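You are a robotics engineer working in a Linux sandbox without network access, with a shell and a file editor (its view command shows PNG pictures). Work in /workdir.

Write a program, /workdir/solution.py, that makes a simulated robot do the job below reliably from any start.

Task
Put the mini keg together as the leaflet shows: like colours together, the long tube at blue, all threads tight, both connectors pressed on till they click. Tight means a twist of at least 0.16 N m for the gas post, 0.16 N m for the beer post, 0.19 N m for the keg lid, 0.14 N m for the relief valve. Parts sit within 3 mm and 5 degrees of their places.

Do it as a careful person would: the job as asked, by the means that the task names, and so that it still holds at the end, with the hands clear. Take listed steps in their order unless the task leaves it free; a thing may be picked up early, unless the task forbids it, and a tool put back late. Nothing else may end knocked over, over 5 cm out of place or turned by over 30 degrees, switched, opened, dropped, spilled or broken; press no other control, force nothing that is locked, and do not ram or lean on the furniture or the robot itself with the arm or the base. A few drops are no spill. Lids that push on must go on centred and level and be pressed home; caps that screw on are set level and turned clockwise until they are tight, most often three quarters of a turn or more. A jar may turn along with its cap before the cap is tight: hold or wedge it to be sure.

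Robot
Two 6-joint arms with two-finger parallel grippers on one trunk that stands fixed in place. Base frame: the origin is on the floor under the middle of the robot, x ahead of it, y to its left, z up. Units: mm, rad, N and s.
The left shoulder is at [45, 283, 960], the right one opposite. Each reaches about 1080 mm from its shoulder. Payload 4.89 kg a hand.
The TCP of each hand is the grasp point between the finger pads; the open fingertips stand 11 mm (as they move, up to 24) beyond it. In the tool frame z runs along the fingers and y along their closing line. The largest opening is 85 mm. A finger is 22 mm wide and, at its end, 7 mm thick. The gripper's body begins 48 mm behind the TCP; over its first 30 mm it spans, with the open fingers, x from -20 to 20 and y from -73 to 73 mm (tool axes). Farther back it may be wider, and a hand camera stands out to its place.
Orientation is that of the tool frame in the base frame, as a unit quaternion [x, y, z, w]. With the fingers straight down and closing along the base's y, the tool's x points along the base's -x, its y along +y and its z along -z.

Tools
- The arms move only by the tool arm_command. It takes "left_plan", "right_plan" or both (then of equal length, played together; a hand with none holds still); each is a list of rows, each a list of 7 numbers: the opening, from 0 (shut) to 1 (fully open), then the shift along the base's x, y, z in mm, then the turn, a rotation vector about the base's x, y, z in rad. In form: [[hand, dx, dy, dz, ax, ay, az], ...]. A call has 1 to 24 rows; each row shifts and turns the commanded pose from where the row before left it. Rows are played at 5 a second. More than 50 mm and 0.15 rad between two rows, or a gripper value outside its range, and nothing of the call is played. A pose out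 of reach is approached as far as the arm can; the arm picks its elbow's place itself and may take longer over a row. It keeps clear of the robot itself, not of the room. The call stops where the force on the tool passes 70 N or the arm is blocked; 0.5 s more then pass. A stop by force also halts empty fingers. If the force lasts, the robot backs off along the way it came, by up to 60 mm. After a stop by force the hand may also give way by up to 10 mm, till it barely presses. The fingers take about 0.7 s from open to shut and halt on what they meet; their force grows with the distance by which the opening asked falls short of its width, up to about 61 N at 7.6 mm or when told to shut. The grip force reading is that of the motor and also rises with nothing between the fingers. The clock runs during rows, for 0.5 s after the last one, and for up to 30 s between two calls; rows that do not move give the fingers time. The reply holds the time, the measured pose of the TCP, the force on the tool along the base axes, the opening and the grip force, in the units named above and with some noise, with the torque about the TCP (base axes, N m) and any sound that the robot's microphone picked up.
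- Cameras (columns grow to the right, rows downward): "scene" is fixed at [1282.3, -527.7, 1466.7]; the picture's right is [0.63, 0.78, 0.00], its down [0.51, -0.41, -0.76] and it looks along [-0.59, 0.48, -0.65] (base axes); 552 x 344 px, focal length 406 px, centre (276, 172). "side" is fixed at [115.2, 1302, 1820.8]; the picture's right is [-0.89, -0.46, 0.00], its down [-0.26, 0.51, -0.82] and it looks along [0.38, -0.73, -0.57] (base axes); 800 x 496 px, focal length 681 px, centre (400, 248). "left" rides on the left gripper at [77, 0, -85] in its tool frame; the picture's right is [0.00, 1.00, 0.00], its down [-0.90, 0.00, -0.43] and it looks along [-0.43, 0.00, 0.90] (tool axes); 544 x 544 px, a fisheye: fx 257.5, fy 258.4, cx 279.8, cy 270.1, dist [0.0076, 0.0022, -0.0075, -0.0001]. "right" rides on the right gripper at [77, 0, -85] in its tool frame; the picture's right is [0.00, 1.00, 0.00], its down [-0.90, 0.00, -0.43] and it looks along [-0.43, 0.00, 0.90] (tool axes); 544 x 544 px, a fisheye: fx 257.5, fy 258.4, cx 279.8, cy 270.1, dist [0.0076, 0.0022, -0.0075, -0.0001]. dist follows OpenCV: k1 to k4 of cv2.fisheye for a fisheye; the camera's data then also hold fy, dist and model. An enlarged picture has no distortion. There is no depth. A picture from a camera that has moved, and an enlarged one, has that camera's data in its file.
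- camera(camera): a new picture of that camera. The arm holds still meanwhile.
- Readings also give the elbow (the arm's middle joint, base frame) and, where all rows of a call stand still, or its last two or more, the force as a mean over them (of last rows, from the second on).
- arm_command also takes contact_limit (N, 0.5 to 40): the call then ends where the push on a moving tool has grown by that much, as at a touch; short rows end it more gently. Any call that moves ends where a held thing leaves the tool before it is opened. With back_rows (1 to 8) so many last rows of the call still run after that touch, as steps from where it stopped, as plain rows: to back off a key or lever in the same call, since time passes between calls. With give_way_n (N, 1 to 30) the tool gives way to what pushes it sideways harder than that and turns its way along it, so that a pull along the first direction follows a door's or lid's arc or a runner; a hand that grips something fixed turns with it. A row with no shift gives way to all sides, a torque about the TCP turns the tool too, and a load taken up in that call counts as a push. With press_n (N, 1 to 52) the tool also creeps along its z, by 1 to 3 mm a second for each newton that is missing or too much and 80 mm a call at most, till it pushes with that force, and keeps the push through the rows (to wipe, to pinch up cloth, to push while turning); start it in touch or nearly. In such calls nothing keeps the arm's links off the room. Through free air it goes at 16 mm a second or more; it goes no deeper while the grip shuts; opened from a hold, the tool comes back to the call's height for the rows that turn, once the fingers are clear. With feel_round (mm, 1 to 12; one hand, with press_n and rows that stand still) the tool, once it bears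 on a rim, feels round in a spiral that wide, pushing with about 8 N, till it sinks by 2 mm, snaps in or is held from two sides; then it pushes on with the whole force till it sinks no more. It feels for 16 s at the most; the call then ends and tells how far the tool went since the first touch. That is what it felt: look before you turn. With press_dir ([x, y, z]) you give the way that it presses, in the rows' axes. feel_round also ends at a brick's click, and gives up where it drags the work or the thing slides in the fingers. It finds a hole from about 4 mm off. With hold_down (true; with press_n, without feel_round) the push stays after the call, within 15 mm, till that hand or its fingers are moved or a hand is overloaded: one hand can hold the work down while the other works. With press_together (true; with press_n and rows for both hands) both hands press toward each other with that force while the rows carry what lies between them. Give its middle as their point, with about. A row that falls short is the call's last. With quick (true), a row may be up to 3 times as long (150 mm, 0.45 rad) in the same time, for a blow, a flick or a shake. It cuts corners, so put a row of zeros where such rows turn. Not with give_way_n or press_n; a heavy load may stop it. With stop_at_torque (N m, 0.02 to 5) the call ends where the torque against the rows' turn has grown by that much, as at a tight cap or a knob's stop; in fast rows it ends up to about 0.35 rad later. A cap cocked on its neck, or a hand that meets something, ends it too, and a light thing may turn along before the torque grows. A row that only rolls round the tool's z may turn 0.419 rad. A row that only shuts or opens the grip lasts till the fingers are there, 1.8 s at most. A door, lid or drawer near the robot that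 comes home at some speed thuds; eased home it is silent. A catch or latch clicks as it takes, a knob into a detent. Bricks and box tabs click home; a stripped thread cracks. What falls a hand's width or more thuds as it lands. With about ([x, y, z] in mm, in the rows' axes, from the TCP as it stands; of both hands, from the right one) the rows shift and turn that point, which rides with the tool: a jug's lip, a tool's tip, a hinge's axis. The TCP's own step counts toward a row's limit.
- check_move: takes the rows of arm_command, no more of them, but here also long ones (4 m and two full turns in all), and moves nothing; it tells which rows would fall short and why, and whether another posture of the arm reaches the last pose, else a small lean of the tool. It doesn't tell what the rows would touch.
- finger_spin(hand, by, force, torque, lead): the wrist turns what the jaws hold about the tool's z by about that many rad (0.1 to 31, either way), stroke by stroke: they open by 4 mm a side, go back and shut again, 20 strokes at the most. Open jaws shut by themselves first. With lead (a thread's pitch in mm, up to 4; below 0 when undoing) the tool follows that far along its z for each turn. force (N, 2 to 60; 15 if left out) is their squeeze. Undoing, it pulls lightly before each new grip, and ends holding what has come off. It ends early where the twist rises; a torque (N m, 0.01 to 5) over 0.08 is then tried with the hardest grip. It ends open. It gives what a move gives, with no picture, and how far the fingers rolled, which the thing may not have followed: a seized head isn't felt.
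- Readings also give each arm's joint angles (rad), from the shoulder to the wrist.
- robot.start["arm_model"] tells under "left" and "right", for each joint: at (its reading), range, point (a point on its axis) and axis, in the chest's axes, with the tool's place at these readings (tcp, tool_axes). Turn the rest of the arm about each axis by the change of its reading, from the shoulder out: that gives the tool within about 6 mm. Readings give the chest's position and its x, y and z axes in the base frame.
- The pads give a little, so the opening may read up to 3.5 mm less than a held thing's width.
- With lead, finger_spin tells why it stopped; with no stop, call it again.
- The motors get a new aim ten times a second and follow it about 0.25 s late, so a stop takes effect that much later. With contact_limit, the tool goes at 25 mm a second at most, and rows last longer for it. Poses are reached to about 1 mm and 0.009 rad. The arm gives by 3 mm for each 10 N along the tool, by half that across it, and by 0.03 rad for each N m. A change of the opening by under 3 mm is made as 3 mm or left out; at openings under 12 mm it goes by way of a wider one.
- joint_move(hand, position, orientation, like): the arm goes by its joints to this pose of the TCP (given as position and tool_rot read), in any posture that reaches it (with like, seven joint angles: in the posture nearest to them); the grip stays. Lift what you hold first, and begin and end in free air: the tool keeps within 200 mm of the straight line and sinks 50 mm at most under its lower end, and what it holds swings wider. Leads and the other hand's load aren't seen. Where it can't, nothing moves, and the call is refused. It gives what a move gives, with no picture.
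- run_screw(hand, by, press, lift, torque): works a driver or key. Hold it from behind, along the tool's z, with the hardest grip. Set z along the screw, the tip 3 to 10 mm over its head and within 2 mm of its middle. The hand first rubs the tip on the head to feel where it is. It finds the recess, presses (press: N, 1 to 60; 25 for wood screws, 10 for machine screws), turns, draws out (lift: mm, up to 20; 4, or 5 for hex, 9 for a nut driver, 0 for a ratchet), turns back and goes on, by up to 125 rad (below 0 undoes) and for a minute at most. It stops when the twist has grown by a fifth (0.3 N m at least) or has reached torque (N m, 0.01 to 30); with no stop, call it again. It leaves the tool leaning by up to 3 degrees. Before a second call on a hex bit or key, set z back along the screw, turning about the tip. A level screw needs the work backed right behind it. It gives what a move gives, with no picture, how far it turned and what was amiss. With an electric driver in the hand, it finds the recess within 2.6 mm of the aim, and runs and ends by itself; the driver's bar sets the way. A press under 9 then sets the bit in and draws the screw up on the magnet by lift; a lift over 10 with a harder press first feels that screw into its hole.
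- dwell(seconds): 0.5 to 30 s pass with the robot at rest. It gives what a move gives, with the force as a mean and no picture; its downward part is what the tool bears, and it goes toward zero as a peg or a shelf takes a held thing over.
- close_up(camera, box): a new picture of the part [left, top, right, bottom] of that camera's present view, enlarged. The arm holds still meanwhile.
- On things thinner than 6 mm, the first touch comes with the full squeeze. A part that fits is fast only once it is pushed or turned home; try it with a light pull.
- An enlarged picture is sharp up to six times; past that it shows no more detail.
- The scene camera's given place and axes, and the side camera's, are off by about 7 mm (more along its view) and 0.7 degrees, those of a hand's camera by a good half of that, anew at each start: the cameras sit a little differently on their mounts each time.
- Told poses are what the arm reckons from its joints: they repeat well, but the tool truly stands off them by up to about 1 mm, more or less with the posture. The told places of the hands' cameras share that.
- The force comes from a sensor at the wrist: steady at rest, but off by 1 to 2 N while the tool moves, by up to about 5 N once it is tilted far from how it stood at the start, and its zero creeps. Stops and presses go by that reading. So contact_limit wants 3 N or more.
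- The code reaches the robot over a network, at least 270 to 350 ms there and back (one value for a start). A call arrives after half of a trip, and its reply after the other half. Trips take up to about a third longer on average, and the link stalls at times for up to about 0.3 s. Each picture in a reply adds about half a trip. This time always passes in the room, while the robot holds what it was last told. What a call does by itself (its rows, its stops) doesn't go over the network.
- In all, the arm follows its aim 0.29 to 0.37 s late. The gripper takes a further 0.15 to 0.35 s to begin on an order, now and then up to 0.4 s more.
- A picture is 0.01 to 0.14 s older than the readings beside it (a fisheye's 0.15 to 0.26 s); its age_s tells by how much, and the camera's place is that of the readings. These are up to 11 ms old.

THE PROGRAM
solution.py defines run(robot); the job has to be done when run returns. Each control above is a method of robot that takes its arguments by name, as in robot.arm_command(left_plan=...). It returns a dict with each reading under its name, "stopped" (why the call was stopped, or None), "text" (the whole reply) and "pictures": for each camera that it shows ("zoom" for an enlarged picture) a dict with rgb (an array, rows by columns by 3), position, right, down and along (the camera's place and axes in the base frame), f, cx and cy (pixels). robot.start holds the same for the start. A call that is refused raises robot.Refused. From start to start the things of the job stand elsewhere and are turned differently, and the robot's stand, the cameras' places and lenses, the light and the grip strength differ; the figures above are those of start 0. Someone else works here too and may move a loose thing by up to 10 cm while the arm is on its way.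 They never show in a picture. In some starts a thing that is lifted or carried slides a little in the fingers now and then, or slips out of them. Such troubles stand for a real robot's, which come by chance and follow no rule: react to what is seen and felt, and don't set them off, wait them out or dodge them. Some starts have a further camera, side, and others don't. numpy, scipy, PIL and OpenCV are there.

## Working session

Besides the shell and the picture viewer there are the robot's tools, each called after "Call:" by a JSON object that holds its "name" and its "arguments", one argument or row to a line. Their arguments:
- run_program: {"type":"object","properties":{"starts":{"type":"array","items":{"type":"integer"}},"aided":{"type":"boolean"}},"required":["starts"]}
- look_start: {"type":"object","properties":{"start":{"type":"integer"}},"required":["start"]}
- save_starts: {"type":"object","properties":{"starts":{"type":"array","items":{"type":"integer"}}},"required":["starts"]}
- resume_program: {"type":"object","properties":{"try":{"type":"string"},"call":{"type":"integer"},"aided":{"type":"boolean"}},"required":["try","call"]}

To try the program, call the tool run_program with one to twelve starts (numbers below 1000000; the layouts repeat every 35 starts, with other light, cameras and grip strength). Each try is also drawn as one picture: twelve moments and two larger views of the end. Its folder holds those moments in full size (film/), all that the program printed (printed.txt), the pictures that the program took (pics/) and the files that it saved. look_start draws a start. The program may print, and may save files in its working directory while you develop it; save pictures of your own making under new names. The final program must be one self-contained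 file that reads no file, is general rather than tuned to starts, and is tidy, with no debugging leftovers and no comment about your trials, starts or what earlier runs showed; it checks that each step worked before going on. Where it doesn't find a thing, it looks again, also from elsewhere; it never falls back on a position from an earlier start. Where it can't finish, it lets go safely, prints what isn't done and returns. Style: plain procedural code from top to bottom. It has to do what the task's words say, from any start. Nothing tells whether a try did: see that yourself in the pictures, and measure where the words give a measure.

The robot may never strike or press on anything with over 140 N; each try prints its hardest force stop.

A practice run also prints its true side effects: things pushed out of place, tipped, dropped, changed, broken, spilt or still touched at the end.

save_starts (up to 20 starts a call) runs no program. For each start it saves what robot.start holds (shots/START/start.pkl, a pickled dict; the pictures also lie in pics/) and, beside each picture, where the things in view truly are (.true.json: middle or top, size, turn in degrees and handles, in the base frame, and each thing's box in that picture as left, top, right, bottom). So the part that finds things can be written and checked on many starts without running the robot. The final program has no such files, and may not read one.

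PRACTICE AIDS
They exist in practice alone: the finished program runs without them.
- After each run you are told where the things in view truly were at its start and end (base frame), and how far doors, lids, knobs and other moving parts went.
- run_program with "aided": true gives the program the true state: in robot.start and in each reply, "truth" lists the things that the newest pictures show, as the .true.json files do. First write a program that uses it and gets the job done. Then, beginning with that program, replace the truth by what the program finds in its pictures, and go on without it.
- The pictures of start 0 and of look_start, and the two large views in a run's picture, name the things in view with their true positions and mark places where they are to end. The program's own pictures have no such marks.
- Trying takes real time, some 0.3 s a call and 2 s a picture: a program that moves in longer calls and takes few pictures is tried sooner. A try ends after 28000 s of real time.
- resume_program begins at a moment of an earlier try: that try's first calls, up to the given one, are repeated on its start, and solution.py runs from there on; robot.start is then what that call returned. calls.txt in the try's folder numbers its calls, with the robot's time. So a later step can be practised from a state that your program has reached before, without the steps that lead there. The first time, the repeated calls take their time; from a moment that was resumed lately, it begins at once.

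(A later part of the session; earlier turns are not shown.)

```bash
cd /workdir && cat src/4_find.py
```

```text
# ---------------------------------------------------------------- finding the boards and the leaflet

LEAFLET_SIZE = np.array([195.0, 420.0, 265.0])
LEAFLET_SLOPE = np.array([np.tan(30 * DEG), 0, 1])
PLAN_STEP = 6


def floor_plan(xs, ys, height):
    return grid(xs, ys, [height]).reshape(len(xs), len(ys), 3)


def table_map(views):
    """A plan of the table's top, and how far any picture shows each spot as wood, and as pale."""
    plan = floor_plan(np.arange(0, 1400, PLAN_STEP), np.arange(-1200, 1200, PLAN_STEP), TABLE + BOARD_SIZE[2])
    wood, pale = np.zeros((2,) + plan.shape[:2], np.float32)
    for view in views:
        colours = sample(cv2.GaussianBlur(view["rgb"], (0, 0), 0.8), project(view, plan))
        warm, yellow = np.moveaxis(hues(colours) - np.float32(view["cast"]), -1, 0)
        wood = np.maximum(wood, ramp(warm, 0.1, 0.17) * ramp(yellow, 0.18, 0.28) * (colours[..., 0] > 70))
        pale = np.maximum(pale, ramp(warm, 0.09, 0.04) * ramp(yellow - warm, 0.02, 0.1) * (colours[..., 1] > 110))
    return plan, wood, pale


def find_oblongs(plan, within, around, size):
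    """Poses of oblongs that have one look within them and another round them, best first."""
    cells = floor_plan(*[np.arange(-48, 49) * PLAN_STEP] * 2, 0)
    turns = circle(72)[:36]
    scores = []
    for turn in turns:
        depth = depth_in(about(2, turn), size, cells)
        inner, outer = depth > 0, (depth < -5) & (depth > -40)
        scores.append(cv2.filter2D(np.float32(within), -1, inner / inner.sum())
                      * cv2.filter2D(np.float32(around), -1, outer / outer.sum()))
    scores = np.array(scores)
    while scores.max() > 0.35:
        turn, row, column = np.unravel_index(scores.argmax(), scores.shape)
        yield frame(plan[row, column], turns[turn] * UP)
        scores[:, length(plan - plan[row, column]) < 300] = 0


def guess_boards(views):
    """Rough poses of the two boards, or of fewer."""
    plan, wood, pale = table_map(views)
    boards = list(itertools.islice(find_oblongs(plan, pale * (1 - wood), wood, BOARD_SIZE), 5))
    return [board for board in boards if length(board[:3, 3] - boards[0][:3, 3]) < 900][:2]


def work_frame():
    """The pose midway between the boards, with x pointing away from the robot."""
    first, second = (board[:3, 3] for board in cell["boards"])
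    ahead = np.cross(first - second, UP)
    ahead *= np.sign(dot(ahead, first))
    return frame((first + second) / 2, np.arctan2(ahead[1], ahead[0]) * UP)


def facing_away(pose):
    return pose @ about(2, np.pi * (dot(pose[:3, 0], work_frame()[:3, 0]) < 0))


def board_edges(view, eye, count=40):
    corners = np.array([(1, 1, 0), (-1, 1, 0), (-1, -1, 0), (1, -1, 0)]) * BOARD_SIZE / 2
    return straight_edges(np.stack([corners, np.roll(corners, -1, axis=0)], axis=1), eye, count, (MINT, PLAIN))


def colour_cast(views, board):
    """How a camera shifts the hues, by the look of a board."""
    spots = carry(board, grid(np.arange(-100, 101, 5), np.arange(-50, 51, 5), [0]))
    colours = np.concatenate([sample(view["rgb"], project(view, spots)[None])[0] for view in views])
    colours = colours[(colours.min(axis=1) > 60) & (colours.max(axis=1) < 250)]
    return np.median(hues(colours), axis=0) - (-0.08, 0.16) if len(colours) > 20 else np.zeros(2)


def boss(radius, height, pose=np.eye(4)):
    return lathe([(0, radius, MINT), (height, radius, MINT), (height, 0, MINT)], pose)


def boss_poses(board):
    """Where a board's holders stand: the tube's on the side away from the keg, then the poppet's."""
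    outward = np.sign(dot(board[:3, 1], board[:3, 3] - work_frame()[:3, 3]))
    return board @ frame([(90, 40 * outward, 0), (90, -40 * outward, 0)])


def boss_clouds(board):
    for_tube, for_poppet = boss_poses(board)
    return skin([boss(11.5, 18, for_tube), boss(8.5, 8, for_poppet)], 2)[0]


def surroundings_cloud():
    """Points on a bank at either end of the work area, beyond which other furniture may stand."""
    profile = np.array([(570, z) for z in range(0, 120, 12)] + [(y, 120 + max(y - 750, 0)) for y in range(570, 950, 12)])
    return carry(work_frame(), np.array([(x, side * y, z) for x in range(-500, 500, 15)
                                         for side in (-1, 1) for y, z in profile]))


def leaflet_cloud(foot, half):
    """Points on a panel that leans back from the middle of its foot."""
    rises = np.append((1, 4), np.arange(8, LEAFLET_SIZE[2] + 9, 8))
    spans = [grid([0], np.linspace(-half, half, int(half / np.clip(rise / 8, 1, 4))), [0]) for rise in rises]
    return carry(foot, np.concatenate([span + rise * LEAFLET_SLOPE for span, rise in zip(spans, rises)]))


def broad_wall():
    """Points that stand in for the leaflet while it is not made out."""
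    return leaflet_cloud(work_frame() @ frame((198, 0, -BOARD_SIZE[2])), 400)


def leaflet_edges(view, eye):
    corners = grid([0], np.array([-0.5, 0.5]) * LEAFLET_SIZE[1], [0]) + LEAFLET_SLOPE
    return straight_edges(np.array([corners, *zip(corners, corners + 200 * LEAFLET_SLOPE)]), eye, 50, (METAL, PLAIN))


def find_leaflet(far_views, near_views):
    """Points on the leaflet, which leans back behind the keg."""
    plan, wood, _ = table_map(far_views + near_views)
    local = carry(inverse(work_frame()), plan)
    behind = (local[..., 0] > 120) & (length(local) < 650) & (ground(plan, 10) == TABLE)
    before = 2 * np.maximum(wood, ground(plan, 10) > TABLE) * ramp(local[..., 0], 500, 200)
    stand = next(find_oblongs(plan, (1 - wood) * behind, before, LEAFLET_SIZE), None)
    if stand is None:
        return broad_wall()
    rough = facing_away(stand) @ frame((-LEAFLET_SIZE[0] / 2 - 4, 0, -BOARD_SIZE[2]))
    without_print = [dict(view, rgb=ndimage.grey_closing(view["rgb"], (5, 5, 1))) for view in near_views]
    spread = np.array([15, 15, 1e-3, 1e-5, 1e-5, 0.06])
    foot, match = max((fit(without_print, leaflet_edges, guess, np.zeros(3), spread, (25, 15, 8, 4, 2))
                       for guess in rough @ frame(grid((-24, -8, 8, 24), [0], [0]))), key=lambda found: found[1])
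    print("  leaflet", round(match, 2), (inverse(rough) @ foot)[:3, 3], turn_between(rough, foot)[2].round(3))  # DEBUG
    return leaflet_cloud(foot, LEAFLET_SIZE[1] / 2 + 4) if match > 0.18 else leaflet_cloud(rough, LEAFLET_SIZE[1] / 2 + 10)


# ---------------------------------------------------------------- finding the parts

def stances(name):
    """The ways in which a thing may rest: rows of its lean, its roll and the paint that gives it away."""
    paint = RED if name.startswith("gas") else BLUE
    return {"keg": [(0, 0, RED), (0, 0, BLUE)],
            "tube": [(0, 0, DARK), (87, 0, METAL), (180, 0, METAL)],
            "poppet": [(tilt, 0, METAL) for tilt in (0, 60, 90, 180)],
            "post": [(tilt, 0, paint) for tilt in (0, 90, 110)],
            "lid": [(tilt, 0, METAL) for tilt in (0, 90, 155) if tilt == 0 or "lost at" in cell["things"][name]],
            "valve": [(tilt, 0, GREEN) for tilt in (0, 90, 180)],
            "connector": [(0, 0, paint), (180, 0, paint)]
                         + [(tilt, roll, paint) for tilt in (85, 105) for roll in (-20, 200)],
            }[cell["things"][name]["kind"]]


def bare_plate(view):
    """Where a picture shows the keg's plate and nothing that belongs on it."""
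    keg = cell["things"]["keg"]
    cloud, plate = keg["cloud"], np.zeros_like(view["free"])
    level = (abs(cloud[:, 2] - PLATE) < 0.1) & (length(cloud[:, :2]) < PLATE_RADIUS - 2)
    blot(plate, view, carry(keg["pose"], cloud[level]), 4, 1)
    rings = length(cloud[:, None] - [GAS_PORT, BEER_PORT]).min(axis=1) < 16
    blot(plate, view, carry(keg["pose"], cloud[rings | (cloud[:, 2] > PLATE + 0.1)]), 2, 0)
    return plate * view["free"]


def search_maps(view, name):
    """Paint maps in which all that is not table, board or plate counts as metal, and known things are blanked."""
    maps = view["maps"] / np.float32(255)
    light = cv2.GaussianBlur(view["rgb"][..., 1].astype(np.float32), (0, 0), 0.8) + 12
    board = np.zeros_like(view["free"])
    plate = np.zeros_like(board) if name == "keg" else bare_plate(view)
    for pose in cell["boards"]:
        blot(board, view, carry(pose, grid(np.linspace(-128, 128, 65), np.linspace(-78, 78, 40), (0, -7))), 3, 1)
    window = int(70 * view["focal"][0] / (view["pose"][2, 3] - TABLE))
    on_board, on_plate = (ramp(light / (ndimage.grey_closing(light * area, window) + 1), 0.9, darkest)
                          for area, darkest in ((board, 0.7), (plate, 0.5)))
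    maps[METAL] = np.select([plate > 0, board > 0], [on_plate, np.maximum((1 - maps[MINT]) * (light < 255), 0.7 * on_board)],
                            maps.sum(axis=0).clip(0, 1))
    rims = np.concatenate([carry(pose, board_edges(view, UP, 200)[0]) for pose in cell["boards"]])
    blot(maps[METAL], view, np.concatenate([rims, rims - BOARD_SIZE[2] * UP]), 1.3, 0.25)
    unknown = view["free"].copy()
    for cloud in known_clouds(cell["things"] if name == "keg" else [name])[1:]:
        blot(unknown, view, cloud, 2 if len(cloud) < 1500 else np.clip(cloud[:, 2] - TABLE, 1, 6), 0)
    return maps * (unknown | plate)


def paint_scores(view, keen, thing, poses):
    """For each pose, how well a thing's paints fall on the right colours of one picture."""
    points, normals, paints = thing["marks"]
    eyes = unit(point(inverse(poses), view["pose"][:3, 3]))
    facing = np.maximum(eyes @ normals.T, 0)
    pixels = np.clip(project(view, carry(poses, points)) + 0.5, 0, np.array(keen.shape[:0:-1]) - 1).astype(int)
    return (keen[paints, pixels[..., 1], pixels[..., 0]] * facing).sum(axis=-1) / facing.sum(axis=-1)


def slide_into_place(view, keen, thing, pose):
    """Slides and turns a lying tube over the ground till it covers its likeness in a picture."""
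    half = thing["shape"][0]["z"].max() / 2
    steps = grid(np.linspace(-0.4, 0.4, 7) * half, np.linspace(-4, 4, 5), [0], np.linspace(-5, 5, 5) / half)
    for scale in (1, 1, 1, 0.5, 0.25):
        middle = frame(point(pose, half * UP), np.arctan2(pose[1, 2], pose[0, 2]) * UP)
        trials = middle @ frame(scale * steps[:, :3]) @ about(2, scale * steps[:, 3]) @ inverse(middle) @ pose
        pose = trials[paint_scores(view, keen, thing, trials).argmax()]
    return pose


def guesses(view, maps, name, near, radius):
    """The likeliest poses of a thing, by the colours of one picture."""
    thing = cell["things"][name]
    points, normals, paints = thing["marks"]
    eye, scale = view["pose"][:3, 3], pixels_per_mm(view, near)
    size = length(points.std(axis=0))
    keen = np.stack([cv2.GaussianBlur(layer, (0, 0), 0.06 * size * scale)
                     - cv2.blur(layer, (int(4 * size * scale),) * 2) for layer in maps])
    found = []
    for tilt, roll, key in stances(name):
        stance = about(1, tilt * DEG) @ about(2, roll * DEG)
        telling = points[(paints == key) & (normals @ stance[2, :3] > -0.1)
                         & ~hidden(thing["shape"], points, 1e4 * stance[2, :3])]
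        anchor, extent = telling.mean(axis=0), length((telling @ stance[:2, :3].T).std(axis=0))
        turns = circle(1 if tilt % 180 == 0 and len(thing["shape"]) == 1 else 36)
        poses = about(2, turns) @ stance @ frame(-anchor)
        height = -carry(poses[0], thing["cloud"])[:, 2].min()
        blobs = ndimage.uniform_filter(ndimage.uniform_filter(keen[key], extent * scale), extent * scale)
        rows, columns = np.nonzero((blobs == ndimage.maximum_filter(blobs, 1.5 * extent * scale)) & (blobs > 0.05))
        for peak in np.argsort(-blobs[rows, columns])[:10]:
            ray = view["pose"][:3, :3] @ np.append(((columns[peak], rows[peak]) - view["centre"]) / view["focal"], 1)
            high, low = eye + np.outer(TABLE + np.array([PLATE, 5]) + height - eye[2], ray / ray[2])
            level = TABLE + PLATE if name != "keg" and support(high) == TABLE + PLATE else ground(low)
            spot = eye + ray * (level + height - eye[2]) / ray[2]
            if length((spot - near)[:2]) > radius or abs(point(inverse(work_frame()), spot)[1]) > 560:
                continue
            shifts = grid(*[np.linspace(-0.3, 0.3, 5) * extent] * 2, [0])
            trials = frame(spot + shifts)[:, None] @ poses
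            scores = paint_scores(view, keen, thing, trials)
            for _ in range(min(len(turns), 2)):
                shift, turn = np.unravel_index(scores.argmax(), scores.shape)
                found.append((scores[shift, turn], trials[shift, turn]))
                scores[:, abs(wrap(turns - turns[turn])) < 1.2] = -1
    return [slide_into_place(view, keen, thing, pose) if thing["kind"] == "tube" and abs(pose[2, 2]) < 0.9 else pose
            for _, pose in sorted(found, key=lambda guess: -guess[0])[:8]]


def paint_match(views, maps, thing, pose):
    """How well a thing's paints agree with pictures, from 0 to 1."""
    points, normals, paints = thing["marks"]
    values, weights = [], []
    for view, layers in zip(views, maps):
        eye = point(inverse(pose), view["pose"][:3, 3])
        pixels = project(view, carry(pose, points))[None]
        values.append(np.choose(paints, [sample(layer, pixels)[0] for layer in layers]))
        shows = ~hidden(thing["shape"], points, eye) * sample(view["free"], pixels)[0]
        weights.append(np.maximum(dot(normals, unit(eye - points)), 0) * shows)
    return np.sum(np.multiply(values, weights)) / (np.sum(weights) + 2)


def best_roll(views, maps, shape, pose):
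    """A connector's pose, turned about its axis till its barb lies on metal beside its body."""
    rolls = pose @ about(2, circle(24))
    barb = carry(rolls, skin(shape[1:], 3)[0])
    scores = np.zeros(len(rolls))
    for view, layers in zip(views, maps):
        metal = layers[METAL].copy()
        blot(metal, view, carry(pose, skin(shape[:1], 2)[0]), 2, 0.4)
        scores += sample(metal, project(view, barb)).mean(axis=1)
        scores += [2 * find_edges(view, shape_edges(shape[1:], 1.5), roll, 2, 0)[3].sum() / 100 for roll in rolls]
    return rolls[scores.argmax()]


def shape_edges(shape, spacing):
    return lambda view, eye: outline(shape, eye, spacing)


def settle(views, name, pose, reaches):
    """Fits a resting thing to pictures, from a pose near its true one."""
    thing = cell["things"][name]
    middle = thing["cloud"].mean(axis=0)
    stands = abs(pose[2, 2]) > 0.999 and name != "lid"
    spread = (6, 6, 1, 0.003, 0.003, 0.2) if stands else (5, 5, 5, 0.2, 0.2, 0.4)
    spacing = max(1.0, 0.06 * length(thing["cloud"].std(axis=0)[:2]))
    return fit(views, shape_edges(thing["shape"], spacing), pose, middle, np.array(spread), reaches)


def ground_gap(name, pose):
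    cloud = carry(pose, cell["things"][name]["cloud"])
    return np.min(cloud[:, 2] - (ground if name == "keg" else support)(cloud, -2.5))


def weigh(views, maps, name, pose):
    """Fits a guess to the pictures; gives its score and its pose."""
    thing = cell["things"][name]
    pose, match = settle(views, name, pose, (8, 4, 2) if name in ("keg", "lid") else (4, 2))
    if any(length(heart(name, pose) - place) < 6 for place in thing["not at"]):
        match = 0
    return match * paint_match(views, maps, thing, pose) * ramp(abs(ground_gap(name, pose)), 12, 3), pose


def variations(views, maps, name, pose):
    """Other poses to try for a thing that seems to lie at one."""
    thing = cell["things"][name]
    points, _, paints = thing["marks"]
    if thing["kind"] == "connector":
        return [best_roll(views, maps, thing["shape"], pose)]
    if name == "lid":
        centres = point(pose, 10 * UP) + revolve(circle(6), 9, 0)
        floors = np.column_stack([centres[:, :2], support(centres, 20)])
        upturned = frame(floors + 26 * UP)[:, None] @ frame(turn=revolve(circle(6), 160 * DEG, 0))
        return list(frame(floors)) + list(upturned.reshape(-1, 4, 4)) * ("lost at" in thing)
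    if thing["kind"] in ("post", "valve"):
        pivot, height, changes = points[paints < DARK].mean(axis=0) * UP, 13, grid([0], [0], [0], circle(10))
    elif abs(pose[2, 2]) < 0.9:
        pivot, height = thing["shape"][0]["z"].max() / 2 * UP, 5
        changes = (grid(np.arange(-12, 13, 4), (-2, 2), [0], (0, np.pi)) if name == "long tube"
                   else grid((-5, 0, 5), [0], [0], (-0.2, 0.2, np.pi - 0.2, np.pi + 0.2)))
    else:
        return []
    centre = point(pose, pivot)
    level = frame((*centre[:2], support(centre) + height), np.arctan2(pose[1, 2], pose[0, 2]) * UP)
    return level @ frame(changes[:, :3]) @ about(2, changes[:, 3]) @ about(1, np.pi / 2) @ frame(-pivot)


def apart(name, found):
    """Of scored poses, the best one at each place, best first."""
    middle = cell["things"][name]["cloud"].mean(axis=0)
    kept = []
    for score, pose in sorted(found, key=lambda candidate: -candidate[0]):
        if all(length(point(pose, middle) - point(other, middle)) > 20 for _, other in kept):
            kept.append((score, pose))
    return kept


def search(views, name, near, radius):
    """The poses near a point at which pictures may show a thing, with scores, best first."""
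    maps = [search_maps(view, name) for view in views]
    poses = [] if cell["things"][name]["pose"] is None else [cell["things"][name]["pose"]]
    for view, layers in zip(views, maps):
        poses += guesses(view, layers, name, near, radius)
    found = apart(name, [weigh(views, maps, name, pose) for pose in poses])
    for score, pose in found[:3]:
        if score > 0.2 * found[0][0]:
            found += [weigh(views, maps, name, other) for other in variations(views, maps, name, pose)]
    return apart(name, found)


def heart(name, pose):
    """The point of a thing to aim a camera at."""
    top = cell["things"][name]["shape"][0]["z"].max()
    return point(pose, (top if name == "keg" else max(top / 2, top - 30)) * UP)


def at_rest(name, pose):
    """A part's measured pose, set right on what it rests on."""
    axis, middle = pose[:3, 2], heart(name, pose)
    if name.endswith("poppet") and abs(axis[2]) < 0.15:
        pose = frame(middle, np.cross(axis, unit(axis * (1, 1, 0)))) @ frame(-middle) @ pose
    return shifted(pose, -np.clip(ground_gap(name, pose), -3, 3) * UP)


def unmoved(thing, pose):
    """Whether a thing, at a pose, fills the room in which it was last seen."""
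    if thing["last seen"] is None:
        return False
    return cKDTree(carry(thing["last seen"], thing["cloud"])).query(carry(pose, thing["cloud"]))[0].max() < 5


def try_all_round(views, name, pose):
    """The merit and pose of the best of all ways in which a poppet may rest near a pose. So many trials cost some merit."""
    half = cell["things"][name]["shape"][0]["z"].max() / 2
    shifts = grid(*[np.arange(-12, 13, 6)] * 2, [0])
    spots = heart(name, pose) + shifts[length(shifts) < 14]
    spots[:, 2] = support(spots, 4)
    lying = frame(spots + 5 * UP)[:, None] @ about(2, circle(12)) @ about(1, np.pi / 2)
    upright = frame(spots + half * UP)[:, None] @ about(1, circle(2))
    trials = np.concatenate([lying, upright], axis=1).reshape(-1, 4, 4) @ frame(-half * UP)
    maps = [search_maps(view, name) for view in views]
    score, pose = max((weigh(views, maps, name, trial) for trial in trials), key=lambda found: found[0])
    pose, match = settle(views, name, pose, (1.5, 0.7))
    print("  all round", round(score, 2), round(match, 2), heart(name, pose))  # DEBUG
    return score + match - 0.05, pose


def inspect(name, pose):
    """Looks closely, from two sides, where a thing should be; keeps its pose if it is there."""
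    thing = cell["things"][name]
    radius = {"keg": 85, "long tube": 60}.get(name, 50)
    for _ in range(3 if name == "long tube" else 2):
        target, views = heart(name, pose), []
        for _ in range(2):
            views += look_with_any_hand(target, 200, radius, views)
        thing["pose"] = pose
        found = search(views, name, target, 1.3 * radius) if len(views) == 2 else []
        thing["pose"] = None
        if not found or found[0][0] < 0.07:
            return False
        pose, match = settle(views, name, found[0][1], (1.5, 0.7))
        print("  inspect", name, [round(f[0], 2) for f in found[:3]], round(match, 2), heart(name, pose), round(ground_gap(name, pose), 1))  # DEBUG
        merit = found[0][0] + match
        if thing["kind"] == "poppet" and merit < 0.44:
            merit, pose = max((merit, pose), try_all_round(views, name, pose), key=lambda result: result[0])
        if length(heart(name, pose) - target) < 0.6 * radius:
            if merit > (0.28 if unmoved(thing, pose) else 0.38) * thing["clarity"]:
                thing["pose"] = thing["last seen"] = pose if name == "keg" else at_rest(name, pose)
            break
    return thing["pose"] is not None


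def look_with_any_hand(target, distance, radius, others=(), slant=20 * DEG):
    """A list of one view of a point, or of none."""
    near = nearest_hand(target)
    for hand in [cell["holder"]] if cell["held"] else [near, OTHER[near]]:
        view = look(hand, target, distance, radius, others, slant)
        if view:
            return [view]
    return []


def survey(centre, spacing):
    """Wide views of the table round a point."""
    views = []
    for corner in np.array([(-0.8, -1, 0), (-0.8, 1, 0), (1, 1, 0), (1, -1, 0)]):
        views += look_with_any_hand(centre + spacing * work_frame()[:3, :3] @ corner, 340, 165, slant=12 * DEG)
    return views


def find_in(views, name, near, radius):
    """Checks the likeliest places at which wide views show a thing."""
    found = search(views, name, near, radius) if views else []
    cell["things"][name]["pose"] = None
    return any(inspect(name, pose) for score, pose in found[:4] if score > 0.03)


def find_again(name, pose):
    """Finds a thing where it was last, else near there, else anywhere on the table."""
    return inspect(name, pose) or find_near(name, heart(name, pose))


def find_near(name, near):
    if name == "lid" and find_lid_on_keg(near):
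        return True
    views = look_with_any_hand(near, 340, 165, slant=12 * DEG)
    return find_in(views + look_with_any_hand(near, 340, 165, views), name, near, 200) or find_anywhere(name, near)


def find_lid_on_keg(near):
    """Looks on top of the keg for a lid that fell near it. There it leans on the neck, and its colour tells nothing."""
    thing, keg = cell["things"]["lid"], cell["things"]["keg"]["pose"]
    if length((near - keg[:3, 3])[:2]) > 140:
        return False
    views = look_with_any_hand(heart("keg", keg), 200, 95)
    views += look_with_any_hand(heart("keg", keg), 200, 95, views)
    if len(views) < 2:
        return False
    spots = grid(*[np.arange(-66, 67, 12)] * 2, [PLATE])
    spots = spots[length(spots[:, :2]) < 72]
    leans = np.cross(UP, unit(spots - NECK)) * 0.3 * (length(spots - NECK) < 52)[:, None]
    trials = [keg @ frame(spots + 18 * UP, leans) @ about(0, flip) @ frame(-10 * UP) for flip in (0, np.pi)]
    rough = sorted((settle(views, "lid", trial, (8, 4, 2)) for trial in np.concatenate(trials)), key=lambda found: -found[1])
    poses = [settle(views, "lid", pose, (3, 1.5, 0.7))[0] for pose, _ in rough[:10]]
    scores = edge_scores(views, shape_edges(thing["shape"], 1), poses, 1, 30)
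    print("  lid on keg", scores.max().round(2), poses[scores.argmax()][:3, 3])  # DEBUG
    if scores.max() > 0.18:
        thing["pose"] = thing["last seen"] = poses[scores.argmax()]
    return scores.max() > 0.18


def find_anywhere(name, near):
    centres = sorted(carry(work_frame(), grid([0], (-340, 0, 340), [0])), key=lambda centre: length(centre - near))
    return any(find_in(survey(centre, 115), name, centre, 330) for centre in centres)


def find_boards():
    """Finds the two boards in the first pictures, else in further ones; gives those pictures."""
    views = [make_view(picture, camera_pose(picture)) for picture in cell["robot"].start["pictures"].values()]
    cell["boards"] = guess_boards(views)
    for hand, swing in itertools.product(HANDS, (0, 0.7)):
        if len(cell["boards"]) == 2:
            break
        lookout = frame(shoulder(hand), swing * SIDE[hand] * UP) @ frame((480, 0, 220)) @ DOWNWARD @ about(1, -0.3)
        if travel(hand, lookout, rest=2):
            for camera in (hand, "scene"):
                picture = cell["robot"].camera(camera=camera)["pictures"][camera]
                views.append(make_view(picture, camera_pose(picture)))
            cell["boards"] = guess_boards(views)
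    return views


def find_everything():
    """Finds boards, leaflet, keg and parts; tells whether the work can begin."""
    first_views = find_boards()
    if len(cell["boards"]) < 2:
        return False
    cell["fixtures"] = [surroundings_cloud(), broad_wall(),
                        carry(work_frame(), grid(*[np.arange(-200, 201, 20)] * 2, [150]))]
    surveys = []
    for number, board in enumerate(cell["boards"]):
        views = survey(board[:3, 3], 95)
        for hand in {view["hand"] for view in views}:
            cell["cast"][hand] = colour_cast([view for view in views if view["hand"] == hand], board)
        for view in views:
            view.update(cast=cell["cast"][view["hand"]], maps=paint_maps(view["rgb"], cell["cast"][view["hand"]]))
        spread = np.array([20, 20, 1e-3, 1e-5, 1e-5, 0.1])
        cell["boards"][number] = facing_away(fit(views, board_edges, board, np.zeros(3), spread,
                                                 (30, 20, 10, 5, 2.5, 1.5))[0])
        surveys.append(views)
    cell["fixtures"][1:] = [boss_clouds(board) for board in cell["boards"]] + [find_leaflet(first_views, sum(surveys, []))]

    middle = point(work_frame(), PLATE * UP)
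    if not (find_in(look_with_any_hand(middle, 340, 170), "keg", middle, 300) or find_anywhere("keg", middle)):
        return False
    blue = [sum(search_maps(view, None)[BLUE].mean() for view in views) for views in surveys]
    gas_side, beer_side = np.argsort(blue)
    holder = boss_poses(cell["boards"][beer_side])[0]
    cell["fixtures"].append(carry(holder, skin([boss(11.5, 35)], 2)[0]))
    cell["things"]["long tube"]["last seen"] = holder
    inspect("long tube", holder)
    for side, names in ((beer_side, ("beer connector", "beer post", "valve", "beer poppet")),
                        (gas_side, ("gas connector", "gas post", "lid", "short tube", "gas poppet"))):
        for name in names:
            find_in(surveys[side], name, cell["boards"][side][:3, 3], 290)
    for name in reversed(PARTS):
        if cell["things"][name]["pose"] is None:
            find_anywhere(name, middle)
    return True
```

```bash
cd /workdir && cat src/5_plan.py src/6_handle.py
```

```text
# ---------------------------------------------------------------- planning grips

# Where the jaws may bear on a part: from and to which distance under its top, and its width there.
GRIP_ZONES = {"tube": [(7.5, 40, 7.7)], "poppet": [(6.5, 24, 9.4)], "post": [(24, 42, 27.4), (2.5, 18.5, 17)],
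              "lid": [(13, 29, 57.8)], "valve": [(2, 13, 25.2), (14.5, 25.5, 16)],
              "connector": [(28.5, 41.5, 31), (2, 27, 25)]}
GRIP_TILTS = np.array([0, 15, 30, 45, 55, 62, 70, 80, 90, 105, 120, 135, 150,
                       -15, -30, -45, -60, -75, -90, -105, -120, -135]) * DEG
PAD_HALF, PAD_LENGTH = 10.9, 37.0


def grips(name, slack):
    """Ways to hold a part: its pose in the tool frame, the jaws' gap shut and open, the tool's tilt and a price."""
    thing = cell["things"][name]
    top = thing["shape"][0]["z"].max()
    body = skin(thing["shape"][:1], 1.5)[0]
    found = []
    for (upper, lower, width), tilt, reach in itertools.product(GRIP_ZONES[thing["kind"]], GRIP_TILTS,
                                                                (2.9, 3.8, 5.5, 8, 10.9)):
        tip = fingertip(width)
        turn = about(1, np.pi - tilt)
        deeper = turn[:3, 0] * (-1 if tilt >= 0 else 1)
        heights = np.arange(top - lower - 12, top - upper + 12)
        poses = frame(tip * UP + deeper * (PAD_HALF * abs(np.cos(tilt)) - reach) - np.outer(heights, turn[:3, 2])) @ turn
        x, _, z = np.moveaxis(carry(poses, np.outer(np.arange(top - lower, top - upper, 0.5), UP)), -1, 0)
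        firmness = np.clip(np.min([PAD_HALF - abs(x), tip - z, z - tip + PAD_LENGTH], axis=0), 0, 4).sum(axis=1) / 2
        x, _, z = np.moveaxis(carry(poses, body[abs(body[:, 1]) > width / 2 + 0.6]), -1, 0)
        firmness[np.any((abs(x) < PAD_HALF + 1.8) & (z < tip + 1.8), axis=1)] = 0
        good = np.flatnonzero(firmness >= max(6, min(0.7 * firmness.max(), 32)))
        for index in np.unique(good[[0, len(good) // 2, -1]]) if len(good) else ():
            found.append({"pose": poses[index], "width": width, "opening": max(width, 9) + slack, "tilt": tilt,
                          "price": 25 / min(firmness[index], 45)})
    return found


def end_grips(name):
    """Ways to hold a part from end to end with the pads' tips, if it is short enough, in the form that grips gives."""
    width = cell["things"][name]["shape"][0]["z"].max()
    return [{"pose": frame((x, 0, fingertip(width) - depth)) @ about(0, turn) @ frame(-width / 2 * UP), "width": width,
             "opening": width + 10, "tilt": 0, "price": 30 / (min(depth, PAD_HALF - abs(x)) + 3)}
            for x, depth, turn in grid(np.linspace(-10.5, 10.5, 15), (-1, 0, 1, 2, 3, 5, 8), (-np.pi / 2, np.pi / 2))
            if width + 10 < WIDEST]


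def hand_gaps(hand, poses, grip, tree):
    """The gaps that a hand leaves, open or shut, to things and to the ground; none where it can't reach."""
    gaps = np.full((2, len(poses)), -1.0)
    balls = np.concatenate([hand_balls(grip["width"]), hand_balls(grip["opening"])[:-6]])
    centres = carry(poses, balls[:, :3])
    gaps[1] = np.min(centres[..., 2] - balls[:, 3] - support(centres, balls[:, 3] + 1), axis=1)
    usable = (gaps[1] > 0) & (strain(hand, poses) < 1)
    if usable.any():
        gaps[0, usable] = ball_clearance(hand, poses[usable], balls, tree, False)
    return gaps


def cheapest(hand, poses, grip, tree, rise):
    """Of tool poses, the one that is safest to open or shut the jaws at and rise from: its price and itself."""
    gap, _ = hand_gaps(hand, poses, grip, tree)
    effort = np.maximum(strain(hand, poses), strain(hand, shifted(poses, rise * UP)))
    prices = 4 / np.clip(gap, 0.1, 12) + effort ** 2 + 0.05 * abs(posture(hand, poses)[0][:, 1:]).sum(axis=1)
    prices[(gap < 0.7) | (effort >= 1)] = np.inf
    return prices.min(), poses[prices.argmin()]


def levelled(pose):
    """A pose turned about its own axis till its y is level."""
    return pose @ about(2, np.arctan2(pose[2, 1], pose[2, 0]))


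def picks(hand, name, pose, choices):
    """The grips with which a hand can take a part that lies at a pose: price, tool pose and grip, best first."""
    barbs = [carry(pose, skin([body], 2)[0]) for body in cell["things"][name]["shape"][1:]]
    tree = cKDTree(np.concatenate([obstacles(hand, [name]).data] + barbs), balanced_tree=False)
    rolls = levelled(pose) @ about(2, circle(24))
    found = []
    for grip in choices:
        price, tool = cheapest(hand, rolls @ inverse(grip["pose"]), grip, tree, 50)
        if price < np.inf:
            price += 2.5 * cell["things"][name]["failed"].count((hand, grip["tilt"]))
            found.append((price + grip["price"] + 0.3 * abs(tool[2, 1]) + 0.3 * (np.pi - lean(tool)), tool, grip))
    return sorted(found, key=lambda option: option[0])


def seat_pose(name, height):
    return cell["things"]["keg"]["pose"] @ frame(PARTS[name].port + height * UP)


def tip_hidden(thing, tilt):
    """Whether, held at a tilt, a slim part hides its own lower end from the hand's camera."""
    return thing["kind"] in ("tube", "poppet") and abs(tilt - 33 * DEG) < 17 * DEG


def setting(hand, name, grip, tree):
    """The best way to set a part on its seat with a grip: the price, and the tool's pose when it may let go."""
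    part = PARTS[name]
    poses = seat_pose(name, part.deep) @ about(2, circle(36)) @ inverse(grip["pose"])
    price, tool = cheapest(hand, poses, grip, tree, part.mouth - part.deep + 25)
    price += tip_hidden(cell["things"][name], grip["tilt"]) * (4 if name.endswith("tube") else 0.7)
    return price + 0.5 * abs(grip["tilt"]) + 2 * (grip["tilt"] < -5 * DEG), tool


def direct_plan(name, pose):
    """The best pick after which a part can go straight to its seat: price, hand, tool pose and grip."""
    choices = [grip for grip in cell["things"][name]["grips"] if -20 * DEG < grip["tilt"] < 85 * DEG]
    near, best = nearest_hand(pose[:3, 3]), (np.inf, None, None, None)
    for hand, surcharge in ((near, 0), (OTHER[near], 2.5)):
        tree = obstacles(hand, [name])
        for price, tool, grip in picks(hand, name, pose, choices):
            if price + surcharge < best[0]:
                price += surcharge + setting(hand, name, grip, tree)[0]
                best = min(best, (price, hand, tool, grip), key=lambda option: option[0])
    return best


def free_spots(hand, name):
    """Roomy places on the boards within easy reach of a hand, best first."""
    spots = np.concatenate([carry(board, grid(np.arange(-90, 61, 15), np.arange(-40, 41, 20), [0]))
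                            for board in cell["boards"]])
    others = np.concatenate(known_clouds([name])[1:])
    room = cKDTree(others[:, :2]).query(spots[:, :2])[0]
    keg_room = length((spots - cell["things"]["keg"]["pose"][:3, 3])[:, :2])
    prices = 0.4 * np.maximum(abs(length(spots - shoulder(hand)) - 640) - 120, 0)
    prices = prices - np.minimum(room, 90) - 0.2 * np.minimum(keg_room, 280)
    for earlier in cell["things"][name]["put at"]:
        prices += 30 * (length(spots - earlier) < 40)
    for _ in range(4):
        best = np.argmin(np.where(room > 30, prices, np.inf))
        yield spots[best]
        prices[length(spots - spots[best]) < 40] = np.inf


def lay_downs(hand, name, grip, spot, ease=0.0):
    """Ways to put a held part down on a spot, upright or else lying: price and tool pose, best first.

    With ease, the tool leans by so much less than it should, and the part topples the rest of the way.
    """
    thing = cell["things"][name]
    tree = obstacles(hand, [name])
    stands = name == "lid" or (thing["kind"] not in ("tube", "poppet") and abs(grip["tilt"]) < 72 * DEG)
    tool_lean = grip["tilt"] if stands else grip["tilt"] - np.copysign(np.pi / 2, grip["tilt"])
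    tools = about(2, circle(24)) @ DOWNWARD @ about(1, tool_lean - np.clip(tool_lean, -ease, ease))
    clouds = carry(tools @ grip["pose"], thing["cloud"])
    tools = frame(spot - np.column_stack([clouds[..., :2].mean(axis=1), clouds[..., 2].min(axis=1) - 0.5])) @ tools
    if ease:
        tools = shifted(tools, np.outer(np.clip(1.5 - hand_gaps(hand, tools, grip, tree)[1], 0, 15), UP))
    outward = unit((spot - shoulder(hand)) * (1, 1, 0))
    found = [(cheapest(hand, tool[None], grip, tree, 50)[0] + (not stands) * 2
              + dot((tool @ grip["pose"])[:3, 2], outward), tool) for tool in tools]
    return sorted((option for option in found if option[0] < np.inf), key=lambda option: option[0])


def staging(hand, name, grip):
    """Where to put a part down so that it can be taken afresh for its seat: the price of that, and the tool pose."""
    best = np.inf, None
    for spot in free_spots(hand, name):
        for _, tool in lay_downs(hand, name, grip, spot)[:6:2]:
            price = direct_plan(name, shifted(tool @ grip["pose"], -0.5 * UP))[0]
            best = min(best, (price, tool), key=lambda option: option[0])
            if price < 7:
                return best
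    return best


def plan_pick(name, slack):
    """How to take a part: hand, tool pose, grip, and whether it can then go straight to its seat; or None."""
    thing = cell["things"][name]
    thing["grips"] = grips(name, slack)
    near = nearest_hand(thing["pose"][:3, 3])
    direct_price, *direct = direct_plan(name, thing["pose"])
    for hand in (near, OTHER[near]) if direct_price > 9 else ():
        tried = set()
        for price, tool, grip in picks(hand, name, thing["pose"], thing["grips"]):
            if grip["tilt"] not in tried and price + 5 < direct_price and (len(tried) < 4 or direct_price == np.inf):
                tried.add(grip["tilt"])
                if staging(hand, name, dict(grip, pose=inverse(tool) @ thing["pose"]))[0] + 2 < direct_price:
                    return hand, tool, grip, False
    if direct_price < np.inf:
        return (*direct, True)
    return plan_turnover(near) if name == "lid" else None


def plan_turnover(hand):
    """How to take an upturned lid so that it can be tipped farthest toward upright, in the form that plan_pick gives."""
    lid = cell["things"]["lid"]
    options = sorted(picks(hand, "lid", lid["pose"], lid["grips"]),
                     key=lambda option: option[0] + 8 * abs(option[2]["tilt"] - 0.3))
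    return (hand, *options[0][1:], False) if options else None


# ---------------------------------------------------------------- taking and putting down

def standoff(hand, tool, opening):
    """A pose near a grip from which the open hand can go straight in, and to which it can back out."""
    back = -tool[:3, 2]
    ways = unit(np.array([back, UP, back + UP, back * (1, 1, 0.2)]))
    paths = frame(ways[:, None] * np.arange(3, 46, 3)[:, None]) @ tool
    gaps = ball_clearance(hand, paths, hand_balls(opening), obstacles(hand), False)
    return paths[np.argmax(np.minimum(gaps.min(axis=1), 2.5) + 0.03 * gaps[:, -1]
                           - 5 * (strain(hand, paths[:, -1]) > 1)), -1]


def still_there(hand, name):
    """A last look before the jaws go round a part; one that is mostly hidden counts as there."""
    thing = cell["things"][name]
    target = heart(name, thing["pose"])
    view = snapshot(hand, target, 42)
    others = np.concatenate(known_clouds([name])[1:])
    blot(view["free"], view, others[length(others - view["pose"][:3, 3]) < length(target - view["pose"][:3, 3])], 1.5, 0)
    shown = sample(view["free"], project(view, carry(thing["pose"], thing["cloud"]))[None]).mean()
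    spread = np.array([1, 1, 1, 0.01, 0.01, 0.01])
    _, match = fit([view], shape_edges(thing["shape"], 1), thing["pose"], heart(name, np.eye(4)), spread, (3, 1.5, 0.7))
    print("  still there", name, round(match, 2), round(shown, 2))  # DEBUG
    return match > 0.15 * thing["clarity"] or shown < 0.2


def holds(hand, width):
    return width - 4 < jaw_gap(hand) < width + 2.5


def grasp(name, hand, tool, grip):
    """Shuts the jaws on a part; tells whether it is between them."""
    thing = cell["things"][name]
    start = standoff(hand, tool, grip["opening"])
    set_jaws(hand, grip["opening"])
    if not travel(hand, start, rest=2) or not still_there(hand, name):
        return False
    near = shifted(tool, 0.1 * (start[:3, 3] - tool[:3, 3]))
    tips = fingertip(grip["width"]) * UP
    if move(hand, near, speed=5, contact_limit=8) or steer(hand, tips, point(tool, tips)) > 2:
        move(hand, start, speed=15)
        return False
    set_jaws(hand, grip["width"] - 9)
    print("  gripped", name, jaw_gap(hand), cell["reading"][hand + "_wrist_force"], tool_pose(hand)[:3, 3] - tool[:3, 3])  # DEBUG
    if holds(hand, grip["width"]):
        return True
    if jaw_gap(hand) < max(grip["width"] - 7, 2):
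        thing["not at"].append(heart(name, thing["pose"]))
    set_jaws(hand, max(grip["opening"], jaw_gap(hand) + 6))
    move(hand, start, speed=15)
    return False


def take(name, hand, tool, grip):
    """Grips a part and lifts it; tells whether the hand then holds it."""
    thing = cell["things"][name]
    if not grasp(name, hand, tool, grip):
        return False
    thing.update(grip=squared(inverse(tool_pose(hand)) @ thing["pose"]), width=grip["width"],
                 opening=grip["opening"], pose=None)
    cell.update(held=name, holder=hand)
    nudge(hand, 50 * UP, speed=10, rest=2)
    return holds(hand, grip["width"]) and measure_grip(name, [grip_view(hand, name)])


def squared(grip):
    """A part's pose in the tool frame once the jaws have centred it and lined it up."""
    axis = grip[:3, 2]
    pose = frame(turn=np.cross(axis, unit(axis * (1, 0, 1)))) @ grip
    pose[:3, 3] = grip[:3, 3] * (1, 0, 1)
    return pose


def grip_tilt(grip):
    return np.arctan2(grip[0, 2], -grip[2, 2])


def grip_view(hand, name):
    """A picture of a held part, with the camera's pose in the tool frame."""
    view = snapshot(hand, heart(name, tool_pose(hand) @ cell["things"][name]["grip"]), 40)
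    return dict(view, pose=inverse(view["tool"]) @ view["pose"], free=view["beside fingers"])


def fit_in_jaws(views, thing, grip, pinch, freedom):
    """Fits a held part, which can only slide and swing between the pads; gives the match and its pose.

    One camera hardly tells distance, or the swing of a slim part as a whole, so these are changed little.
    """
    way = pinch - views[0]["pose"][:3, 3]
    sight = frame(pinch) @ about(1, np.arctan2(way[0], way[2]))
    local = inverse(sight) @ grip

    def edges(_, eye):
        points, tangents, across, paints = outline(thing["shape"], point(inverse(local), eye), 0.7)
        return carry(local, points), tangents @ local[:3, :3].T, across @ local[:3, :3].T, paints

    skew = 0.4 / np.clip(length(grip[:3, 3] - pinch), 25, 50)
    swing = 0.002 if thing["kind"] in ("poppet", "tube") else 0.05 * freedom
    spread = np.array([freedom, 0.4, 0.3 * freedom, skew, swing, skew])
    moved, match = fit(views, edges, sight, np.zeros(3), spread, (2.5, 1.2, 0.6))
    return match, moved @ local


def find_tip(views, shape, grip):
    """Swings a held tube about its flange till its far end lies where the pictures show it, if they do."""
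    top = shape[0]["z"].max()
    flange = point(grip, top * UP)
    misses = grid(np.arange(-(top // 5), top // 5, 0.5), np.linspace(-1, 1, 9) * (0.4 + top / 90))
    poses = frame(flange, misses @ [(0, 1, 0), np.cross(grip[:3, 2], (0, 1, 0))] / top) @ frame(-flange) @ grip
    columns = outline(shape, point(inverse(grip), views[0]["pose"][:3, 3]), 0.6)
    end = [column[columns[0][:, 2] < 2.1] for column in columns]
    scores = edge_scores(views, lambda *_: end, poses, 1, 3)
    scores = scores - 0.04 * np.minimum(abs(misses) / (3, misses[-1, 1]), 1).sum(axis=1)
    best = scores.argmax()
    rival = scores[abs(misses[:, 0] - misses[best, 0]) > 2.5].max()
    print("  tip", misses[best], scores[best].round(2), rival.round(2))  # DEBUG
    return poses[best] if scores[best] > max(rival, 0.06) + 0.05 else grip


def measure_grip(name, views):
    """Sees how a part sits in the jaws, also after a slide or a swing; tells whether it can be set on its seat so.

    A slide is measured too roughly for the shallow seats of poppet and valve.
    """
    thing = cell["things"][name]
    known = squared(thing["grip"])
    pinch = point(known, point(inverse(known), (0, 0, fingertip(thing["width"]) - 5)) * UP)
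    match, grip = fit_in_jaws(views, thing, known, pinch, 0.7)
    first = match  # DEBUG
    slips = grid((-4, 0, 4), [0], (-4, 0, 4), [0], np.arange(-3, 4) * 0.035 if name == "long tube" else [0], [0])
    others = [fit_in_jaws(views[-1:], thing, trial, pinch, 1.5)
              for trial in frame(pinch + slips[:, :3], slips[:, 3:]) @ frame(-pinch) @ known]
    slipped = max(others, key=lambda found: found[0] - 0.004 * length(found[1][:3, 3] - grip[:3, 3]))
    slipped = fit_in_jaws(views, thing, slipped[1], pinch, 0.7)
    has_slid = slipped[0] > (1.2 if name == "long tube" else 1.35) * match
    if has_slid:
        match, grip = slipped
        print("  SLIPPED")  # DEBUG
        print(f"The {name} has slid in the fingers.")
    if thing["kind"] == "tube" and not tip_hidden(thing, grip_tilt(grip)):
        grip = find_tip(views, thing["shape"], grip)
    print("  in hand", name, round(first, 2), round(slipped[0], 2), grip[:3, 3] - known[:3, 3], turn_between(known, grip) / DEG, (turn_between(known, slipped[1])[1] / DEG).round(1))  # DEBUG
    [keep("grip " + name, dict(view, known=known), thing["shape"], grip) for view in views]  # DEBUG
    if match < 0.12 * thing["clarity"]:
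        return False
    thing["grip"] = grip
    held_truth(name)  # DEBUG
    return not (has_slid and thing["kind"] in ("poppet", "valve"))


def held_grip(name):
    thing = cell["things"][name]
    return {"pose": thing["grip"], "width": thing["width"], "opening": thing["opening"], "tilt": grip_tilt(thing["grip"])}


def let_go(hand):
    """Opens the jaws and backs away from what they held."""
    thing = cell["things"][cell["held"]]
    thing["pose"] = tool_pose(hand) @ thing["grip"]
    cell["held"] = None
    if thing["kind"] == "poppet":
        set_jaws(hand, thing["width"] + 3.2)
    set_jaws(hand, thing["opening"])
    move(hand, standoff(hand, tool_pose(hand), jaw_gap(hand)), speed=10)


def put_down(hand, name):
    """Leaves a held part on a board, if it can in such a way that the next grip will suit its seat."""
    thing, grip = cell["things"][name], held_grip(name)
    anyhow = (tool for ease in np.arange(0, 91, 7.5) * DEG for spot in free_spots(hand, name)
              for _, tool in lay_downs(hand, name, grip, spot, ease)[:2])
    for tool in itertools.chain([staging(hand, name, grip)[1]], anyhow):
        if tool is not None and travel(hand, shifted(tool, 30 * UP)):
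            if not nudge(hand, -26 * UP, speed=4, contact_limit=5):
                nudge(hand, -8 * UP, speed=0.7, contact_limit=3)
            let_go(hand)
            thing["put at"].append(heart(name, thing["pose"]))
        if not cell["held"] or not holds(hand, grip["width"]):
            return
    raise GivingUp(f"there is no place to put the {name} down")


def open_ways(name, others):
    """Directions in which a part can go 36 mm along the ground into the open, each with the room that it then has."""
    thing = cell["things"][name]
    for way in revolve(circle(24), 1, 0):
        path = carry(thing["pose"], thing["cloud"][::4]) + np.arange(0, 37, 6)[:, None, None] * way
        rooms = others.query(path)[0].min(axis=1)
        if (np.all(path[1:, :, 2] > support(path[1:]) - 3)
                and rooms.min() > min(rooms[0], 6) - 1 and rooms[-1] > min(rooms[0] + 8, 20)):
            yield way, min(rooms[-1], 40) - 20 * np.any(path[-1, :, 2] < ground(path[-1], 10) - 3)


def shove(name):
    """Pushes a part some way along the ground with the shut fingers, to where it has most room; tells whether it could."""
    thing = cell["things"][name]
    cloud, middle = carry(thing["pose"], thing["cloud"]), heart(name, thing["pose"])
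    hand = nearest_hand(middle)
    tree, others, shut = obstacles(hand), obstacles(hand, [name]), {"width": 0, "opening": 0}
    yaws, tilts = grid(circle(4), (0, 0.6)).T
    options = []
    for (way, room), rise in itertools.product(open_ways(name, others), (2, 5, 11)):
        spot = middle * (1, 1, 0) + (dot(cloud - middle, way).min() - 18) * way + (cloud[:, 2].min() + rise) * UP
        tools = (frame(spot + np.outer(PAD_HALF * tilts, UP)) @ about(2, np.arctan2(way[1], way[0]) + yaws)
                 @ DOWNWARD @ about(1, tilts) @ frame(-fingertip(0) * UP))
        tools = tools[hand_gaps(hand, shifted(tools, 40 * way), shut, others)[0] > 1]
        if len(tools) and spot[2] < cloud[:, 2].max() - 3:
            price, tool = cheapest(hand, tools, shut, tree, 45)
            options.append((price - 0.2 * room + 0.003 * length(spot - shoulder(hand) + 80 * way), tool, way))
    price, tool, way = min(options, key=lambda option: option[0], default=(np.inf, None, None))
    print("  SHOVE", name, price, way)  # DEBUG
    cell["opening"][hand] = 0
    if price == np.inf or not travel(hand, shifted(tool, 45 * UP), rest=4):
        return False
    if not nudge(hand, -45 * UP, speed=5, contact_limit=6):
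        nudge(hand, 40 * way, speed=3, contact_limit=8)
    nudge(hand, 45 * UP - 3 * way)
    return True


def pinch_out(name):
    """Pinches a short lying part by its ends and draws it into the open; tells whether a hand could try that."""
    thing = cell["things"][name]
    options = []
    for hand in HANDS:
        others = obstacles(hand, [name])
        for (price, tool, grip), (way, room) in itertools.product(picks(hand, name, thing["pose"], end_grips(name))[:12],
                                                                  open_ways(name, others)):
            if hand_gaps(hand, shifted(tool, np.outer((0, 12, 24, 36), way)), grip, others).min() > 0.6:
                options.append((price - 0.2 * room, hand, tool, grip, way))
    if not options:
        return False
    price, hand, tool, grip, way = min(options, key=lambda option: option[0])
    print("  PINCH", name, hand, round(price, 1), round(grip["price"], 1), tool[:3, 2], way)  # DEBUG
    if grasp(name, hand, tool, grip):
        nudge(hand, 36 * way + 0.5 * UP, speed=3, contact_limit=8)
        thing["pose"] = shifted(thing["pose"], (tool_pose(hand) - tool)[:3, 3] * (1, 1, 0))
        set_jaws(hand, grip["opening"])
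        move(hand, standoff(hand, tool_pose(hand), jaw_gap(hand)), speed=10)
    return True


def move_keg(shift):
    """Lifts the keg a little, by its neck or by the lid once that is on, and sets it down elsewhere.

    The jaws close along the line through the keg's middle, so that it cannot swing between them.
    """
    keg = cell["things"]["keg"]
    width, tips = (57.8, 7) if inside(keg["shape"], NECK + 18 * UP) else (50, 2.7)
    grip = {"width": width, "opening": width + 10}
    yaws, tilts = (grid((-15, 0, 15, 165, 180, 195), (-15, 0, 15)) * DEG).T
    tools = (keg["pose"] @ frame(NECK + np.outer(tips + PAD_HALF * abs(tilts), UP)) @ about(2, yaws)
             @ DOWNWARD @ about(1, tilts) @ frame(-fingertip(width) * UP))
    beside_neck = carry(keg["pose"], keg["cloud"][length((keg["cloud"] - NECK)[:, :2]) > width / 2 + 1])
    tree = cKDTree(np.concatenate(known_clouds(["keg"]) + [beside_neck]))
    options = [(cheapest(hand, tool[None], grip, tree, 55)[0] + abs(np.sin(yaw)) + abs(tilt), tool, hand)
               for hand in HANDS for tool, yaw, tilt in zip(tools, yaws, tilts)
               if strain(hand, shifted(tool, shift + 55 * UP)) < 1]
    price, tool, hand = min(options, key=lambda option: option[0], default=(np.inf, None, None))
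    print("  move keg", shift, price, hand)  # DEBUG
    if price == np.inf:
        return
    set_jaws(hand, grip["opening"])
    if not travel(hand, shifted(tool, 55 * UP), rest=2):
        return
    tool = inverse(keg["pose"]) @ tool
    if sight_keg(hand, NECK, keg["shape"]) and not nudge(hand, -51 * UP, speed=5, contact_limit=6):
        steer(hand, np.zeros(3), (keg["pose"] @ tool)[:3, 3])
        set_jaws(hand, width - 9)
        if holds(hand, width):
            start = tool_pose(hand)[:3, 3]
            nudge(hand, 9 * UP, speed=3, rest=2)
            nudge(hand, shift, speed=5, contact_limit=10)
            nudge(hand, (start - tool_pose(hand)[:3, 3] - 1.5) * UP, speed=2, contact_limit=12)
            keg["pose"] = shifted(keg["pose"], (tool_pose(hand)[:3, 3] - start) * (1, 1, 0))
    back_off(hand)
    find_keg_again()
    tell(cell["robot"], "keg")  # DEBUG


def back_off(hand):
    set_jaws(hand, jaw_gap(hand) + 10)
    nudge(hand, 55 * UP, speed=10)


def keg_strain(shifts):
    """For shifts of the keg, how hard its farthest port would be to reach from straight above."""
    over_ports = carry(cell["things"]["keg"]["pose"], np.array([GAS_PORT + 112 * UP, BEER_PORT + 112 * UP, NECK + 90 * UP]))
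    tools = frame(over_ports + shifts[:, None]) @ DOWNWARD
    return np.min([strain(hand, tools) for hand in HANDS], axis=0).max(axis=1)


def keg_shifts():
    """Shifts of the keg, with prices that grow with their length, with lack of room and with the arms' strain."""
    centre = cell["things"]["keg"]["pose"][:2, 3]
    shifts = grid(*[np.arange(-200, 201, 5)] * 2, [0])
    others = np.concatenate(known_clouds(["keg"]) + [carry(board, board_edges(None, UP)[0]) for board in cell["boards"]])
    room = cKDTree(others[:, :2]).query(centre + np.multiply.outer((0.4, 0.7, 1), shifts[:, :2]))[0].min(axis=0) - 87
    barred = np.maximum(keg_strain(shifts) - 0.7, 0) + (room < 8)
    return shifts, length(shifts) + 2 * np.maximum(60 - room, 0) + 1000 * barred


def draw_keg_near():
    """Moves the keg, no farther than needed, to where all its ports can be reached from above."""
    for _ in range(3):
        if keg_strain(np.zeros((1, 3))) > 0.9:
            shifts, prices = keg_shifts()
            move_keg(shifts[prices.argmin()])


def move_keg_from(spot):
    """Moves the keg away from a spot at its foot; tells whether it has left it more room."""
    before = (cell["things"]["keg"]["pose"][:3, 3] - spot) * (1, 1, 0)
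    if not 85 < length(before) < 150:
        return False
    shifts, prices = keg_shifts()
    move_keg(shifts[np.argmin(prices + 20 * np.maximum(160 - length(before + shifts), 0))])
    return length((cell["things"]["keg"]["pose"][:3, 3] - spot)[:2]) > length(before) + 5
```

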